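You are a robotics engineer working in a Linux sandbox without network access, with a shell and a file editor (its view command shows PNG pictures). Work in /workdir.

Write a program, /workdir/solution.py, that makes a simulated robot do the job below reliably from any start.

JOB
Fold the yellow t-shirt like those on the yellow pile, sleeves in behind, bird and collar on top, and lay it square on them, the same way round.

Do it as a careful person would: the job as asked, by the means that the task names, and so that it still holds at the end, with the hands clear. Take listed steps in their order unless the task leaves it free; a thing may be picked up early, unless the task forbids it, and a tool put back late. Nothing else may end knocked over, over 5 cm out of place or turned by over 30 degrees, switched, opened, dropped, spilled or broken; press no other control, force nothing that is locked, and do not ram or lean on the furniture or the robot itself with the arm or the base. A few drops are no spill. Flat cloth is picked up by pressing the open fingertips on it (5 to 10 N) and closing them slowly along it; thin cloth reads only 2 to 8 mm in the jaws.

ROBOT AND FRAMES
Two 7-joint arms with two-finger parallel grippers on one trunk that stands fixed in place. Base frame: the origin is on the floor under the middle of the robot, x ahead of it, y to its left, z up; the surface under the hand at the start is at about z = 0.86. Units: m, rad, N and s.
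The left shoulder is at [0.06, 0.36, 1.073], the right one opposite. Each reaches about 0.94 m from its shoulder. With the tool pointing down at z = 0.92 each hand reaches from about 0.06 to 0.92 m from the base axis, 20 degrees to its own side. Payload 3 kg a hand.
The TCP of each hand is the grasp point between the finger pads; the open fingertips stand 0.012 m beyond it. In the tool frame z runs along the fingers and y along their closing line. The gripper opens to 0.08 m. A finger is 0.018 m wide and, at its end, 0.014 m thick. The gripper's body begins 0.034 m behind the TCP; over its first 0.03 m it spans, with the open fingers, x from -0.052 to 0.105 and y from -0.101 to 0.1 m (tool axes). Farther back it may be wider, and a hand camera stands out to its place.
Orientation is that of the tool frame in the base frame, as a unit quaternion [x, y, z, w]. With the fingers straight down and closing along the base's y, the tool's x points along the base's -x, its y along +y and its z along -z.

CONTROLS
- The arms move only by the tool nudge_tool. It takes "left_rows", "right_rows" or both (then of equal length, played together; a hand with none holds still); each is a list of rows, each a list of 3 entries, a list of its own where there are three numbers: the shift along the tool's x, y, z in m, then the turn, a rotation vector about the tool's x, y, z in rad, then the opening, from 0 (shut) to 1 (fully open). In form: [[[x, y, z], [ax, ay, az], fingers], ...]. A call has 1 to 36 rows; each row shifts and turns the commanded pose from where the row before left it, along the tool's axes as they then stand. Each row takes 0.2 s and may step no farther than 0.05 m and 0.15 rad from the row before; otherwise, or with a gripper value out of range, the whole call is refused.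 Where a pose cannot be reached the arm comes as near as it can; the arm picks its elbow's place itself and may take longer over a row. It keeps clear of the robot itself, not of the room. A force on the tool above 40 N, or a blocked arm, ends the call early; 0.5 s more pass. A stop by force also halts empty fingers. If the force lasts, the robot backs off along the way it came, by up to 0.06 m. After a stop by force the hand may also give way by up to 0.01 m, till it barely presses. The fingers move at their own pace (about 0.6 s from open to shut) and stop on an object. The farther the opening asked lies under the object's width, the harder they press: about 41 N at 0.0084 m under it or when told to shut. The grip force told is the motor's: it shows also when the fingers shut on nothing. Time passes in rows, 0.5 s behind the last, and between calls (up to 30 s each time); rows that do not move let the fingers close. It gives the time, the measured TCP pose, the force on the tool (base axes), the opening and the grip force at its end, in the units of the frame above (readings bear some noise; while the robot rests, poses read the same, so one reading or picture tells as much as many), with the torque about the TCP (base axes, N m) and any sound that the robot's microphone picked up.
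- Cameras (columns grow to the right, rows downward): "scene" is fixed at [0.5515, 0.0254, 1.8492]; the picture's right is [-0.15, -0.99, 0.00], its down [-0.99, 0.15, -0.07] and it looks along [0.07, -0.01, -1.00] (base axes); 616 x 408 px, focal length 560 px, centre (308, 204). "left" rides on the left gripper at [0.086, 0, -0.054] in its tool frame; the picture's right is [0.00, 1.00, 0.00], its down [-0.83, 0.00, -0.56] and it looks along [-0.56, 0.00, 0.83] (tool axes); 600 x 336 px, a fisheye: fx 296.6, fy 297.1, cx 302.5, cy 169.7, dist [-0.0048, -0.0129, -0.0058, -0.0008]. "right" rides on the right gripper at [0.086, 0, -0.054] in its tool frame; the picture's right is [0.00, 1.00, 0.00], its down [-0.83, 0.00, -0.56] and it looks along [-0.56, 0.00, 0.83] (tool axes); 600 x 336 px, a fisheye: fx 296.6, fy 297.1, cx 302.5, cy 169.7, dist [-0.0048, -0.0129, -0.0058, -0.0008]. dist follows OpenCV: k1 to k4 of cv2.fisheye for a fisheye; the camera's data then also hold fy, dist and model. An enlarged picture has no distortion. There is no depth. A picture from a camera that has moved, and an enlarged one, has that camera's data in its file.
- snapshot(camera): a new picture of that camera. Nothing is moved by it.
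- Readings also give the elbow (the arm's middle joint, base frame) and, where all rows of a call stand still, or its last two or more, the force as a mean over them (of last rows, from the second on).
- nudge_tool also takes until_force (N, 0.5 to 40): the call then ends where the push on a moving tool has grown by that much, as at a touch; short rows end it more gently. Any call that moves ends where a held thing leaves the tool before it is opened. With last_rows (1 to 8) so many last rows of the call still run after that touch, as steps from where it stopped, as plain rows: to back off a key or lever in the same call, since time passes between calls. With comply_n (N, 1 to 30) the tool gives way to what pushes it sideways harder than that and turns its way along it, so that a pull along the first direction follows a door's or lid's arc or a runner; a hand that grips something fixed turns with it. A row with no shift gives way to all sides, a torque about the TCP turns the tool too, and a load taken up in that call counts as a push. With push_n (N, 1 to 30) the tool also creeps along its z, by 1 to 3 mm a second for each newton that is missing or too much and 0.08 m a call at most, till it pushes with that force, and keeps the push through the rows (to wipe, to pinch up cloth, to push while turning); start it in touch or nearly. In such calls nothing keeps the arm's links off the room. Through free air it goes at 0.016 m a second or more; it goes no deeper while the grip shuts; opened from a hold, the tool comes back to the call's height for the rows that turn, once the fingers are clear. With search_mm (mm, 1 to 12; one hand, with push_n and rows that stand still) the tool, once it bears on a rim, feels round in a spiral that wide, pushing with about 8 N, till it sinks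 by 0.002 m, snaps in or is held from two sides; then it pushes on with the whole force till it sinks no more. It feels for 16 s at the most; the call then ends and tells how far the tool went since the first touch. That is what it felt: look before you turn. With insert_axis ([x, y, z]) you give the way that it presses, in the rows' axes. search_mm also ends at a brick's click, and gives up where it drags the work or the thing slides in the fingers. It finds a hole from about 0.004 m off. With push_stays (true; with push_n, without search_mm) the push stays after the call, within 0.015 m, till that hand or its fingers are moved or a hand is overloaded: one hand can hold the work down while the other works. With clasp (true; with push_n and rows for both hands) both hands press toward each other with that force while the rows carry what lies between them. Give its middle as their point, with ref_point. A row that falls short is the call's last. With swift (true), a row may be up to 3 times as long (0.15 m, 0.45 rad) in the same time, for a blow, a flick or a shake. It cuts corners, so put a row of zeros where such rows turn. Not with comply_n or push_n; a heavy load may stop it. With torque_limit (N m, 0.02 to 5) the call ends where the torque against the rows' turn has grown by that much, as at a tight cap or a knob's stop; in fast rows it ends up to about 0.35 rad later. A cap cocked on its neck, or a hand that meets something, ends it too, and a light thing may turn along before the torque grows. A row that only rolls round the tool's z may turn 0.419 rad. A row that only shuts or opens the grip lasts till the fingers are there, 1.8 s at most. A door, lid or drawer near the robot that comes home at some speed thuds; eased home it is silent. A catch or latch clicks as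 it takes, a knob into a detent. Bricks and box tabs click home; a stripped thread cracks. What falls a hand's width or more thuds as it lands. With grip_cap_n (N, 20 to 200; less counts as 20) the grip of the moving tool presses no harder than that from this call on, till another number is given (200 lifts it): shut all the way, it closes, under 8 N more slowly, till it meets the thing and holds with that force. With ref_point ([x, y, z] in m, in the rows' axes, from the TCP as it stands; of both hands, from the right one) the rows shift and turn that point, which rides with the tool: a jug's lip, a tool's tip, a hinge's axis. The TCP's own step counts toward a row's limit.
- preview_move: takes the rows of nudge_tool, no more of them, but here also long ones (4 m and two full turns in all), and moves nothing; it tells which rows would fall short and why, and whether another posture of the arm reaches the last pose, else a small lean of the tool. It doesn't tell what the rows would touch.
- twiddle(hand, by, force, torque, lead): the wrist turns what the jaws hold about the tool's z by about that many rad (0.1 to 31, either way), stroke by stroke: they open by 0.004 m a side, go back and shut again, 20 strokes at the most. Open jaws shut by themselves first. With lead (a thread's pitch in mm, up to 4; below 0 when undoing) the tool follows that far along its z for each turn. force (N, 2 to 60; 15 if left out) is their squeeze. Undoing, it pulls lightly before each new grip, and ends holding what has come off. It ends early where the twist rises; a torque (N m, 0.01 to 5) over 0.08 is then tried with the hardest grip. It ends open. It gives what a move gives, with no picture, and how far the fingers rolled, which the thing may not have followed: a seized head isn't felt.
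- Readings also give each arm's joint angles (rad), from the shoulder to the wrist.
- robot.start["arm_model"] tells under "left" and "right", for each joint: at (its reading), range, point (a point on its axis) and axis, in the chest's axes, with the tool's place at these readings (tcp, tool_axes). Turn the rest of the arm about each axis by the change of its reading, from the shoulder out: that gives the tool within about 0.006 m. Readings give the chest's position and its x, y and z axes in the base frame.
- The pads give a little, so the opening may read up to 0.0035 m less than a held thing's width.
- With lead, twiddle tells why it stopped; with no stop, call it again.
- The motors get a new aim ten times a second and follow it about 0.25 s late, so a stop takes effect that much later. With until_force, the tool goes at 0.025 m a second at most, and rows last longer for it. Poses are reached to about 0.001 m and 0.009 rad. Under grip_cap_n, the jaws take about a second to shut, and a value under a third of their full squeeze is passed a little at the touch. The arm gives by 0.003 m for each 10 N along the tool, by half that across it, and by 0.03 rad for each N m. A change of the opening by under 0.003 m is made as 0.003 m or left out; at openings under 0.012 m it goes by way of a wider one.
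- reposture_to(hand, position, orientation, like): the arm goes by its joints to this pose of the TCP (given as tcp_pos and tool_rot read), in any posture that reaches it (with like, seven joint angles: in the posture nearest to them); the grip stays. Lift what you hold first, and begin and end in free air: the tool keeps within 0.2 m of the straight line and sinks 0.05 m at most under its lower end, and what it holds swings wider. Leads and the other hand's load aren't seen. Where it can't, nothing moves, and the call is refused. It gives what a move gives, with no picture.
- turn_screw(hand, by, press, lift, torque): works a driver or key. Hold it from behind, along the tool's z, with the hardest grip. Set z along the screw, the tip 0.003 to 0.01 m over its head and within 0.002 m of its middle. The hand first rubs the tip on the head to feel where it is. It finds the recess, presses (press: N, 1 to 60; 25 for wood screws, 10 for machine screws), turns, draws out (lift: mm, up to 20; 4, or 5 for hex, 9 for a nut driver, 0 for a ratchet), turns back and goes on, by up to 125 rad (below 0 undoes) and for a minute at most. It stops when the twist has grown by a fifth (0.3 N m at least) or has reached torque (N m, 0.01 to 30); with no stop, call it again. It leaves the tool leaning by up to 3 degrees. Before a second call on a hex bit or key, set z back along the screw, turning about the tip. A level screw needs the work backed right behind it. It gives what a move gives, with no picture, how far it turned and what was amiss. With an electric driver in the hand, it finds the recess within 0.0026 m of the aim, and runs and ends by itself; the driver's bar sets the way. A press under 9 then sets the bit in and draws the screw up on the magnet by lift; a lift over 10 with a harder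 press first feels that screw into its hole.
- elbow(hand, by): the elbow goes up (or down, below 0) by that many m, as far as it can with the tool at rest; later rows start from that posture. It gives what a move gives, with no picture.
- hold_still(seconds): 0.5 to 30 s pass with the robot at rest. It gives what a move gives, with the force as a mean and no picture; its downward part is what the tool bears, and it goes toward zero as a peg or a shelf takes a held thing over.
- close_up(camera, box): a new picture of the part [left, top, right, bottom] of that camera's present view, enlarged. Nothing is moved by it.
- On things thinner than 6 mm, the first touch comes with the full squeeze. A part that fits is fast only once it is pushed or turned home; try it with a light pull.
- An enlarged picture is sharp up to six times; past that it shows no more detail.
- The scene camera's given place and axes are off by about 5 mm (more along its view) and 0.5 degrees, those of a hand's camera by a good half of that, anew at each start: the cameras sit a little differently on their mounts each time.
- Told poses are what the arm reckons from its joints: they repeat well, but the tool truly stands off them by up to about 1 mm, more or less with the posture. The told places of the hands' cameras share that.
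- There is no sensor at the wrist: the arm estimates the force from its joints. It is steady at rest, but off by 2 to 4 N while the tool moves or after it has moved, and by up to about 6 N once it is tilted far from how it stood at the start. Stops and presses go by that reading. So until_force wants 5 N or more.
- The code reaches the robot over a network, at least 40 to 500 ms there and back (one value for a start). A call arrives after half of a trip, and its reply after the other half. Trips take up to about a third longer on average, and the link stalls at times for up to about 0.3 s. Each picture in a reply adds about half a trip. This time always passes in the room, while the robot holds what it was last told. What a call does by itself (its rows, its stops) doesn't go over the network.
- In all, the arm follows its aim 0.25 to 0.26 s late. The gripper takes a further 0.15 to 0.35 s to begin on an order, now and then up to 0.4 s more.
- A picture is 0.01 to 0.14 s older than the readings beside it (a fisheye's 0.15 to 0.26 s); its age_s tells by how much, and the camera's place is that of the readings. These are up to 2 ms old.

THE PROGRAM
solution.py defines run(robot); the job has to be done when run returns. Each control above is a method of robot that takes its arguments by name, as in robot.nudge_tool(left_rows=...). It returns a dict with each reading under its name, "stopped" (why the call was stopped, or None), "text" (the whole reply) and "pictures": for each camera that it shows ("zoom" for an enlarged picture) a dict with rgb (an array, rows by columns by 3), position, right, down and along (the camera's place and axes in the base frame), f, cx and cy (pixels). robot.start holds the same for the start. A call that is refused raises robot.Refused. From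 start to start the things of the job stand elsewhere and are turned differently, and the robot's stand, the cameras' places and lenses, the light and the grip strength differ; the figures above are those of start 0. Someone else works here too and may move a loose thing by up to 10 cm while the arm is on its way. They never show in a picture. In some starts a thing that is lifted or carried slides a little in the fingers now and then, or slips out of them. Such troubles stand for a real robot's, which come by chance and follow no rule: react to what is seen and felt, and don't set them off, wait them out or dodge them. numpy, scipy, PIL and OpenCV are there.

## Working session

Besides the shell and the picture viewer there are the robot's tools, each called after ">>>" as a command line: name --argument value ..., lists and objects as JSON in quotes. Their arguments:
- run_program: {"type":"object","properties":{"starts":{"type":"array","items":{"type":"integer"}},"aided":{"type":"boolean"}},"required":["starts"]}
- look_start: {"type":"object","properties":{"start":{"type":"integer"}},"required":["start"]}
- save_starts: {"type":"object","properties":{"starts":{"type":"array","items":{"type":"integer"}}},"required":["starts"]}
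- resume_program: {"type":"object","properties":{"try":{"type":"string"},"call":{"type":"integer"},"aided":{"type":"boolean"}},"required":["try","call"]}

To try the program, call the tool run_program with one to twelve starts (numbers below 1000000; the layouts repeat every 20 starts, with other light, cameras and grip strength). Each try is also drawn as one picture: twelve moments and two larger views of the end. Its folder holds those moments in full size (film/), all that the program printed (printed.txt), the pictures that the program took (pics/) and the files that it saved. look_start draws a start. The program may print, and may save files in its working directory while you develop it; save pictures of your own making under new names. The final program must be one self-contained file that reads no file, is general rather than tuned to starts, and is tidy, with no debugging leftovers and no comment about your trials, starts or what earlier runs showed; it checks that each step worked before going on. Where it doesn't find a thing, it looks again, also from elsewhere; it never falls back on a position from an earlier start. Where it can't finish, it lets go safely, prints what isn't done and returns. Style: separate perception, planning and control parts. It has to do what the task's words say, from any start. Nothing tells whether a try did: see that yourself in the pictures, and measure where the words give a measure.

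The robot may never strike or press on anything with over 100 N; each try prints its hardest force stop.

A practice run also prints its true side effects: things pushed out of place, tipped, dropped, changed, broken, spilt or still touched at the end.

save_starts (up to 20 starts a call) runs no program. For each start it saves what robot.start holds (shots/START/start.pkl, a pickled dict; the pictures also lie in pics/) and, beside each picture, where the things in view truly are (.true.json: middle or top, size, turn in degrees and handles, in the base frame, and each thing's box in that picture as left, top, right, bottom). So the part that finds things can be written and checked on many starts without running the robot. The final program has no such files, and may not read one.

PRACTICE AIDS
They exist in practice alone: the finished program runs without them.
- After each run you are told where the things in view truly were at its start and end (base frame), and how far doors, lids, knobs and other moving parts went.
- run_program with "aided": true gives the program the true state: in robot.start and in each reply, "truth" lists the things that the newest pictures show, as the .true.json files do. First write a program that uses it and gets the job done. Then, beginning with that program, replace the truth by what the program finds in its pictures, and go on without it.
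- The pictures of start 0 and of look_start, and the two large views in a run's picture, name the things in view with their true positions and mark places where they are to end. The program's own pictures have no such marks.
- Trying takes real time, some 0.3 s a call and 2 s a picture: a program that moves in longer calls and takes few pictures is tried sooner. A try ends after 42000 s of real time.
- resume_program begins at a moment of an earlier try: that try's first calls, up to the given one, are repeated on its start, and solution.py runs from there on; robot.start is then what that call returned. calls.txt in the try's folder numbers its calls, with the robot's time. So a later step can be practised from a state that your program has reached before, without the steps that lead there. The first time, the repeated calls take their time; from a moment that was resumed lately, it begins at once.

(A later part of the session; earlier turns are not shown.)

```bash
cd /workdir; python dev/summ.py 015; python dev/hangtab.py 015; python dev/endtab.py 015; python dev/ends.py 015; grep -n -B8 -A10 "REFUSED" runs/015_start101/log.txt | cut -c1-230
```

```text
start101 top 0.9052 1 {'SLACK': 0.01}  pb0.0007 
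   [[132 132 133 213 139] [132 133 133 213 140]] m0.00 m0.00 P3.4/3.0 pb0.0003 
   [[133 133 134 211 133] [80 78 77 74 70]] m0.00 m0.00 P3.4/3.4 pb0.0003 
   [[77 80 76 76 79] [81 78 76 73 71]] strip 0.3432 0.1533 z0.885 m0.00 m0.00 REFUSED pb0.0008 
   [[74 84 75 78 80] [75 78 76 73 71]] strip 0.3177 0.1541 z0.889 m0.00 m0.00 P8.7/7.2 pb0.0040 pb0.0011 
   end [] 0.1781, width=0.1516) [-0.0979 -0.074 ] [0.0851 0.0883] [-0.0255  0.0043] sides [0.154 0.146 0.161 0.155] top0.945
start102 top 0.9049 2 None  pb0.0015 
   [[134 134 135 213 144] [134 134 135 212 143]] m0.00 m0.00 P3.6/3.2 pb0.0013 
   [[76 74 73 71 72] [134 134 136 213 143]] m0.00 m0.00 P3.2/3.2 pb0.0011 
   [[75 75 71 70 71] [74 75 75 75 75]] strip 0.3466 0.1460 z0.883 m0.00 m0.00 P6.8/6.8 pb0.0040 pb- 
   end [] 0.1750, width=0.1515) [-0.0943 -0.0809] [0.0849 0.0855] [-0.0344  0.0019] sides [0.147 0.138 0.145 0.173] top0.940
start103 top 0.9057 3 {'SLACK': 0.022, 'TOE_IN': 0.12, 'HEM_IN': 0.002, 'TOP_IN': 0.009}  pb0.0014 
   [[133 133 134 212 135] [133 133 133 212 137]] m0.00 m0.00 P3.4/3.2 pb0.0015 
   [[75 73 72 71 73] [132 132 134 212 139]] m0.00 m0.00 P2.1/2.9 pb0.0029 
   [[63 62 62 64 67] [79 80 77 75 73]] strip 0.3429 0.1394 z0.884 m0.00 m0.00 P6.3/6.7 pb0.0049 pb0.0021 
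   end [] 0.1756, width=0.1454) [-0.0936 -0.0833] [0.0857 0.0738] [-0.033  -0.0016] sides [0.135 0.153 0.156 0.148] top0.942
start104 top 0.9058 4 None  pb0.0010 
   [[134 134 134 212 138] [133 134 134 212 141]] m0.00 m0.00 P3.6/3.6 pb0.0004 
   [[75 73 73 71 71] [132 133 135 214 141]] m0.00 m0.00 P2.5/3.6 pb0.0007 
   [[67 64 65 63 65] [82 81 77 73 68]] strip 0.3410 0.1407 z0.886 m0.00 m0.00 P7.5/6.8 pb0.0052 pb0.0013 
   end [] 0.1707, width=0.1454) [-0.0909 -0.0726] [0.0856 0.08  ] [-0.0279 -0.0004] sides [0.138 0.149 0.156 0.144] top0.942
start106 top 0.9070 6 {'SLACK': 0.022, 'TOE_IN': 0.12, 'HEM_IN': 0.002, 'TOP_IN': 0.009}  pb0.0030 
   [[133 134 133 212 143] [133 133 133 211 144]] m0.00 m0.00 P3.6/3.6 pb0.0012 
   [[135 134 133 211 132] [72 69 69 66 65]] m0.00 m0.00 P3.9/3.9 pb0.0031 
   [[84 80 76 75 76] [77 70 67 62 59]] strip 0.3439 0.1427 z0.884 m0.01 m0.00 P6.2/5.9 pb0.0048 pb0.0043 
   end [] 0.1763, width=0.1512) [-0.0915 -0.0796] [0.0929 0.0851] [-0.0187  0.0025] sides [0.139 0.158 0.169 0.152] top0.937
start107 top 0.9053 7 {'SLACK': 0.022, 'TOE_IN': 0.12, 'HEM_IN': 0.002, 'TOP_IN': 0.009}  pb0.0020 
   [[134 134 134 212 139] [133 134 134 212 138]] m0.00 m0.00 P3.0/3.4 REFUSED pb0.0019 
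   [[78 77 75 72 71] [131 133 134 214 140]] m0.00 m0.00 P3.4/3.0 pb0.0008 
   [[79 77 74 72 70] [82 80 79 79 78]] strip 0.3444 0.1530 z0.882 m0.00 m0.00 P6.2/6.7 pb0.0063 pb0.0021 
   end [] 0.1734, width=0.1617) [-0.0917 -0.0865] [0.0867 0.0949] [-0.0338 -0.0001] sides [0.153 0.148 0.152 0.171] top0.936
start109 top 0.9046 9 {'SLACK': 0.01}  pb0.0030 
   [[135 135 135 213 141] [135 134 134 213 141]] m0.00 m0.00 P3.6/3.9 pb0.0014 
   [[75 73 72 70 70] [133 134 136 214 143]] m0.00 m0.00 P2.4/3.6 pb0.0033 
   [[65 65 62 61 63] [79 80 78 76 72]] strip 0.3454 0.1400 z0.885 m0.00 m0.00 P6.0/7.0 pb0.0035 pb0.0024 
   end [] 0.1720, width=0.1437) [-0.0927 -0.0728] [0.0861 0.0789] [-0.0341 -0.0025] sides [0.133 0.137 0.151 0.156] top0.943
start112 top 0.9044 12 {'SLACK': 0.022, 'TOE_IN': 0.12, 'HEM_IN': 0.002, 'TOP_IN': 0.009}  pb0.0012 
   [[133 134 133 212 140] [133 134 134 212 140]] m0.00 m0.00 P3.5/3.2 pb0.0013 
   [[133 133 134 210 133] [73 73 73 73 70]] m0.00 m0.00 P3.2/2.2 pb0.0010 
   [[71 76 77 76 77] [77 74 74 71 67]] strip 0.3397 0.1479 z0.884 m0.02 m0.00 P6.6/6.2 pb0.0038 pb- 
   end [] 0.1746, width=0.1508) [-0.0927 -0.0779] [0.0884 0.0859] [-0.0292  0.0025] sides [0.146 0.146 0.151 0.159] top0.944
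start113 top 0.9031 13 None  pb0.0011 
   [[133 133 133 212 142] [133 133 134 213 143]] m0.00 m0.00 P4.2/3.8 pb0.0007 
   [[133 134 134 211 136] [75 76 74 73 69]] m0.00 m0.00 P3.8/3.8 pb0.0007 
   [[74 74 75 75 78] [79 76 73 67 64]] strip 0.3426 0.1460 z0.884 m0.02 m0.00 P6.1/6.8 pb0.0052 pb- 
   end [] 0.1735, width=0.1472) [-0.0918 -0.0793] [0.0889 0.0743] [-0.0256 -0.0014] sides [0.153 0.139 0.155 0.151] top0.941
start115 top 0.9051 15 {'SLACK': 0.01}  pb0.0019 
   [[134 134 133 211 132] [133 133 133 212 137]] m0.00 m0.00 P4.0/3.8 pb0.0007 
   [[70 72 71 69 70] [130 132 134 212 137]] m0.00 m0.00 P3.2/3.2 pb0.0006 
   [[72 70 68 68 69] [83 83 78 74 71]] strip 0.3437 0.1466 z0.884 m0.01 m0.00 P6.8/7.4 pb0.0041 pb- 
   end [] 0.1752, width=0.1609) [-0.0973 -0.0874] [0.085  0.0851] [-0.0345  0.0076] sides [0.153 0.147 0.135 0.175] top0.936
start117 top 0.9049 17 None  pb0.0019 
   [[133 134 133 213 140] [133 133 134 213 141]] m0.00 m0.00 P3.8/3.8 pb0.0009 
   [[134 134 134 213 132] [73 70 69 67 66]] m0.00 m0.00 P3.5/3.8 pb0.0021 
   [[70 72 72 75 79] [82 75 66 58 55]] strip 0.3426 0.1385 z0.885 m0.00 m0.00 P6.3/5.9 pb0.0046 pb- 
   end [] 0.1760, width=0.1441) [-0.0882 -0.0745] [0.091  0.0781] [-0.0207  0.0013] sides [0.152 0.138 0.161 0.151] top0.941
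start118 top 0.9048 18 {'SLACK': 0.01}  pb0.0003 
   [[133 133 133 211 138] [132 133 133 212 139]] m0.00 m0.00 P3.2/3.2 pb0.0013 
   [[133 133 133 210 132] [76 76 77 76 71]] m0.00 m0.00 P3.4/2.8 pb0.0011 
   [[80 80 77 75 77] [76 76 79 78 74]] strip 0.3409 0.1544 z0.882 m0.00 m0.00 P6.4/7.0 pb0.0042 pb- 
   end [] 0.1772, width=0.1622) [-0.0884 -0.0747] [0.0911 0.0968] [-0.0281  0.0061] sides [0.146 0.154 0.144 0.175] top0.935
015 101 T lean/pitch L 0.41  0.00 R 0.78  0.33 gap   90 | hang t   38  -25 s   39   33 box   64  -69 | end t   49  -19 s   50   45 z   17   18 box   91  -74
015 102 A lean/pitch L 0.40 -0.01 R 0.85  0.61 gap   59 | hang t   20  -46 s   12   40 box   54  -74 | end t   27  -61 s   73   71 z   17   21 box   89  -85
015 103 A lean/pitch L 0.25 -0.00 R 0.60  0.21 gap   54 | hang t   28  -36 s   23   24 box   59  -65 | end t   31  -49 s   71   72 z   15   15 box   76  -79
015 104 A lean/pitch L 0.40 -0.01 R 0.52  0.09 gap   65 | hang t   20  -12 s   44   48 box   64  -52 | end t   24  -18 s   72   75 z   15   23 box   85  -71
015 106 T lean/pitch L 0.25 -0.00 R 0.41  0.13 gap   77 | hang t   33  -21 s   15   40 box   60  -60 | end t   40  -37 s   68   71 z   17   17 box   89  -81
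015 107 A lean/pitch L 0.25 -0.00 R 0.53  0.46 gap   79 | hang t   40  -30 s   32   25 box   76  -72 | end t   49  -49 s   78   76 z   17   17 box   87  -84
015 109 A lean/pitch L 0.41 -0.00 R 0.64  0.21 gap   57 | hang t   25   -8 s   35   47 box   66  -65 | end t   28  -18 s   79   63 z   17   31 box   85  -70
015 112 T lean/pitch L 0.25  0.00 R 0.82  0.53 gap   62 | hang t   24  -42 s   14   26 box   60  -75 | end t   35  -47 s   70   70 z   20   20 box   82  -77
015 113 T lean/pitch L 0.41  0.00 R 0.77  0.35 gap   64 | hang t   33  -29 s   48   54 box   67  -69 | end t   45  -42 s   75   71 z   14   17 box   73  -80
015 115 A lean/pitch L 0.41 -0.00 R 0.78  0.43 gap   83 | hang t   38  -40 s   22   19 box   62  -69 | end t   51  -65 s   70   58 z   16   14 box   84  -91
015 117 T lean/pitch L 0.41  0.01 R 0.88  0.44 gap   65 | hang t   33  -26 s   24   15 box   57  -66 | end t   51  -28 s   72   66 z   15   15 box   80  -70
015 118 T lean/pitch L 0.41  0.00 R 0.83  0.47 gap   71 | hang t   26  -32 s   43   50 box   71  -77 | end t   49  -29 s   79   71 z   16   17 box   99  -76
015 101 T strip top from neck   66  -80 hem w  165 flaps   34   41 | end neck   73   19 top   91  -64 waist   72  -74 s  -89
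015 102 A strip top from neck   66  -76 hem w  150 flaps   39   52 | end neck   75    6 top   89  -85 waist   69  -69 s  -86
015 103 A strip top from neck   65  -76 hem w  147 flaps   49   44 | end neck   75   -3 top   76  -79 waist   68  -67 s  -88
015 104 A strip top from neck   66  -55 hem w  150 flaps   41   43 | end neck   79    0 top   85  -71 waist   70  -68 s  -81
015 106 T strip top from neck   66  -68 hem w  164 flaps   39   48 | end neck   85    4 top   89  -81 waist   79  -59 s  -83
015 107 A strip top from neck   73  -62 hem w  163 flaps   39   45 | end neck   77    0 top   87  -84 waist   71  -77 s  -84
015 109 A strip top from neck   66  -63 hem w  151 flaps   50   44 | end neck   74    4 top   85  -70 waist   67  -70 s  -83
015 112 T strip top from neck   63  -74 hem w  148 flaps   44   42 | end neck   76   -1 top   82  -77 waist   79  -68 s  -83
015 113 T strip top from neck   66  -67 hem w  150 flaps   46   41 | end neck   80   -7 top   71  -80 waist   73  -65 s  -82
015 115 A strip top from neck   67  -72 hem w  156 flaps   38   35 | end neck   75    8 top   84  -91 waist   76  -71 s  -89
015 117 T strip top from neck   66  -67 hem w  154 flaps   40   49 | end neck   87    5 top   80  -70 waist   74  -63 s  -81
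015 118 T strip top from neck   73  -71 hem w  151 flaps   42   39 | end neck   80    7 top   99  -76 waist   79  -75 s  -81
A mean   67  -67  153   43   44   76    3   84  -80   70  -70 
  sd      3    7    5    5    5    2    4    4    7    3    3
T mean   67  -71  155   41   43   80    5   85  -75   76  -67 
  sd      3    5    7    4    4    5    8    9    6    3    6
187-    TRUTH {'corners': [[0.455, -0.228, 0.863], [0.59, -0.311, 0.871], [0.751, -0.028, 0.864], [0.63, 0.05, 0.874]], 'own_corners': [[0.479, -0.246, 0.862], [0.552, -0.291, 0.862], [0.619, -0.032, 0.861], [0.678, -0.062, 0.864]
188-## mismatch 0.0
189-85 nudge_tool {'left_rows': 3} real=1735 t=149.7 l [0.5554, -0.0951, 0.8877] Fz2.4 w0.0517 r [0.665, -0.16, 0.8883] Fz0.5 w0.0517
190-    Q [0.974, 0.557, -0.244, 1.829, 0.157, 0.649, 0.117] [-0.74, 1.429, 1.511, 1.7, -1.306, 1.503, -1.665]
191-86 nudge_tool {'left_rows': 9, 'push_n': 8} real=1813 t=152.1 l [0.5566, -0.0963, 0.8781] Fz3.6 w0.0517 r [0.664, -0.1601, 0.8763] Fz7.9 w0.0513
192-    Q [0.969, 0.578, -0.237, 1.824, 0.161, 0.634, 0.115] [-0.738, 1.433, 1.489, 1.707, -1.316, 1.482, -1.656]
193-87 nudge_tool {'left_rows': 9, 'push_n': 8} real=1944 t=154.5 l [0.5571, -0.0964, 0.8775] Fz7.7 w0.0517 r [0.6639, -0.1601, 0.8763] Fz7.0 w0.0513
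194-    Q [0.967, 0.581, -0.236, 1.82, 0.162, 0.634, 0.113] [-0.738, 1.431, 1.487, 1.707, -1.314, 1.48, -1.656]
195:## REFUSED nudge_tool None None the controller broke the call off; the robot may have moved
196-88 nudge_tool {'left_rows': 1} real=2592 t=166.5 l [0.5577, -0.0965, 0.8781] Fz4.1 w0.0068 r [0.6637, -0.159, 0.8766] Fz1.1 w0.0065
197-    Q [0.962, 0.579, -0.232, 1.819, 0.162, 0.635, 0.112] [-0.74, 1.421, 1.482, 1.712, -1.307, 1.468, -1.658]
198-89 nudge_tool {'left_rows': 1} real=2685 t=167.9 l [0.5576, -0.0964, 0.8779] Fz4.5 w0.0346 r [0.6636, -0.159, 0.8765] Fz1.7 w0.0346
199-    Q [0.962, 0.579, -0.232, 1.819, 0.162, 0.635, 0.112] [-0.74, 1.421, 1.482, 1.712, -1.307, 1.468, -1.658]
200-90 nudge_tool {'left_rows': 6} real=2727 t=169.7 l [0.5583, -0.0965, 1.0292] Fz1.6 w0.0350 r [0.6641, -0.1597, 1.0297] Fz-1.6 w0.0346
201-    Q [0.981, 0.367, -0.265, 1.728, 0.084, 0.934, 0.155] [-0.724, 1.265, 1.676, 1.607, -1.134, 1.67, -1.679]
202-91 reposture_to {'hand': 'left'} real=2737 t=172.6 l [0.5459, 0.3326, 1.1786] Fz0.8 w0.0350 r [0.6639, -0.1593, 1.0295] Fz-0.6 w0.0346
203-    Q [-0.237, -0.14, 0.272, 1.916, 0.042, 1.517, 0.017] [-0.724, 1.265, 1.676, 1.607, -1.133, 1.669, -1.677]
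204-92 reposture_to {'hand': 'right'} real=2747 t=176.1 l [0.5462, 0.3324, 1.1784] Fz2.4 w0.0350 r [0.5152, -0.1283, 1.2779] Fz-1.6 w0.0346
205-    Q [-0.237, -0.138, 0.272, 1.916, 0.04, 1.517, 0.019] [-1.093, -0.225, 1.36, 1.538, 0.267, 1.798, 0.288]
```

View /tmp/m.png

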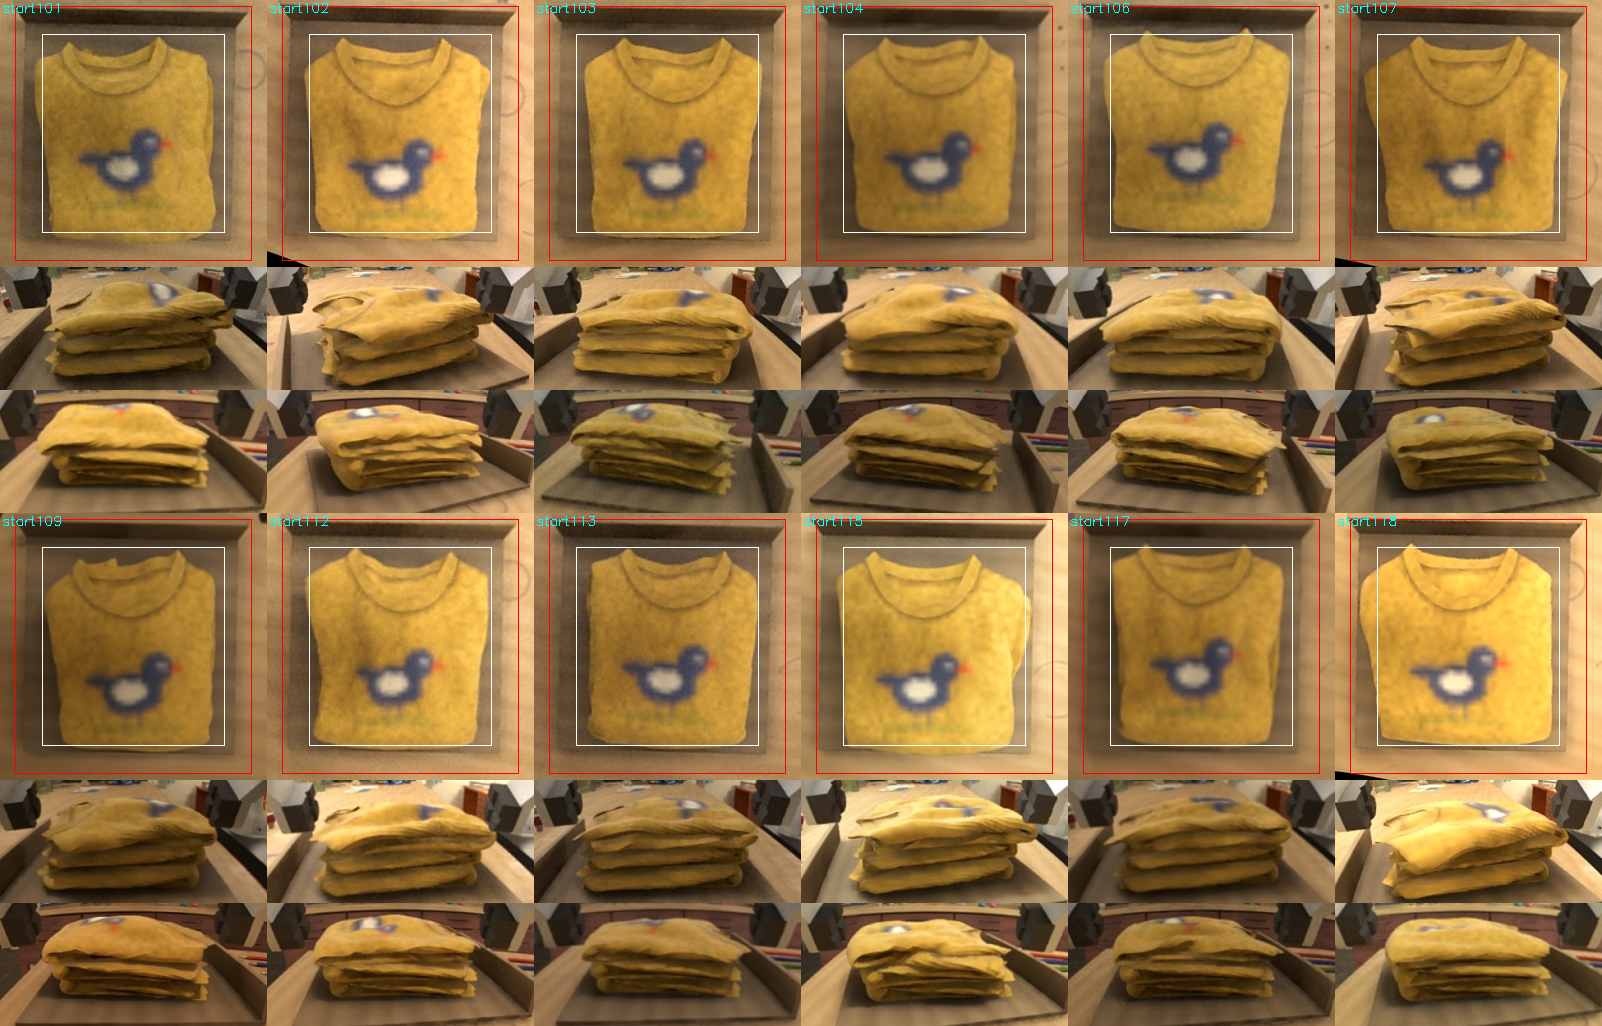

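```bash
cd /workdir && python - <<'E'
import glob,re,collections,numpy as np
D=collections.defaultdict(list)
for d in sorted(glob.glob('runs/01[345]_start*')):
    last=0; lt=0; k=0; j=0
    for l in open(d+'/log.txt'):
        if l.startswith('## pinched'): k+=1; j=0
        m=re.match(r'(\d+) (\w+) (\{.*?\}) real=(\d+)(?: t=([\d.]+))?',l)
        if m:
            j+=1
            r=int(m[4]); t=float(m[5] or lt)
            D[(k,m[2],re.sub(r"'(left|right)_rows': (\d+)",lambda x:'rows %s'%(x[2] if 'push' in m[3] or int(x[2])<2 else '%d+'%(int(x[2])//8*8)),m[3]))].append((r-last,t-lt,d[5:])); last=r; lt=t
for k,v in sorted(D.items(),key=lambda kv:-max(x[0] for x in kv[1]))[:22]:
    a=np.array([x[0] for x in v]); print(k,len(v),'median',np.median(a),'p90',np.percentile(a,90).round(),'max',max(v))
E
sed -n 80,92p runs/015_start101/calls.txt; nproc; uptime
```

```text
(2, 'nudge_tool', '{rows 1}') 75 median 19.0 p90 43.0 max (648, 12.0, '015_start101')
(2, 'nudge_tool', "{rows 6, 'push_n': 8}") 36 median 247.5 p90 458.0 max (493, 8.799999999999983, '015_start118')
(3, 'nudge_tool', '{rows 32+}') 19 median 262.0 p90 387.0 max (405, 7.900000000000006, '015_start102')
(0, 'nudge_tool', "{rows 6, 'push_n': 8}") 36 median 125.0 p90 358.0 max (373, 8.399999999999999, '015_start109')
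(3, 'nudge_tool', '{rows 24+}') 13 median 268.0 p90 340.0 max (359, 7.199999999999989, '015_start101')
(3, 'nudge_tool', '{rows 16+}') 6 median 183.5 p90 284.0 max (357, 5.299999999999983, '015_start106')
(3, 'nudge_tool', '{rows 8+}') 39 median 174.0 p90 253.0 max (313, 3.8999999999999773, '013_start67')
(3, 'nudge_tool', "{rows 9, 'push_n': 12}") 129 median 144.0 p90 208.0 max (281, 3.6999999999999886, '014_start92')
(1, 'nudge_tool', "{rows 6, 'push_n': 8}") 36 median 112.5 p90 230.0 max (273, 7.3999999999999915, '015_start115')
(2, 'nudge_tool', "{rows 9, 'push_n': 12}") 24 median 117.5 p90 139.0 max (207, 2.6999999999999886, '013_start77')
(1, 'nudge_tool', '{rows 24+}') 4 median 162.5 p90 196.0 max (203, 5.6000000000000085, '015_start112')
(2, 'nudge_tool', "{rows 9, 'push_n': 8}") 42 median 76.0 p90 159.0 max (189, 2.4000000000000057, '013_start65')
(1, 'nudge_tool', '{rows 16+}') 69 median 117.0 p90 162.0 max (182, 4.8999999999999915, '015_start107')
(2, 'nudge_tool', "{rows 1, 'push_n': 8}") 1 median 182.0 p90 182.0 max (182, 5.599999999999994, '013_start72')
(3, 'nudge_tool', '{rows 0+}') 539 median 17.0 p90 75.0 max (173, 1.5, '013_start61')
(3, 'nudge_tool', '{rows 1}') 118 median 4.0 p90 85.0 max (165, 2.5, '013_start60')
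(3, 'nudge_tool', "{rows 10, 'push_n': 12}") 12 median 73.0 p90 100.0 max (117, 2.5, '013_start67')
(2, 'nudge_tool', '{rows 8+}') 36 median 55.0 p90 76.0 max (98, 3.0999999999999943, '015_start118')
(2, 'nudge_tool', '{rows 0+}') 315 median 19.0 p90 64.0 max (98, 1.3999999999999773, '015_start102')
(0, 'nudge_tool', '{rows 0+}') 108 median 7.0 p90 57.0 max (89, 2.299999999999997, '015_start118')
(0, 'nudge_tool', "{rows 9, 'push_n': 8}") 36 median 58.5 p90 74.0 max (87, 2.5999999999999943, '015_start112')
(1, 'nudge_tool', '{rows 0+}') 276 median 9.0 p90 45.0 max (81, 2.4000000000000057, '015_start103')
80 143.6 s reposture_to
81 146.3 s reposture_to
82 147.9 s nudge_tool
83 148.0 s snapshot
84 148.3 s snapshot
85 149.7 s nudge_tool
86 152.1 s nudge_tool
87 154.5 s nudge_tool
88 166.5 s nudge_tool
89 167.9 s nudge_tool
90 169.7 s nudge_tool
91 172.6 s reposture_to
92 176.1 s reposture_to
2
 15:57:00 up  9:48,  0 users,  load average: 0.07, 0.02, 0.00
```

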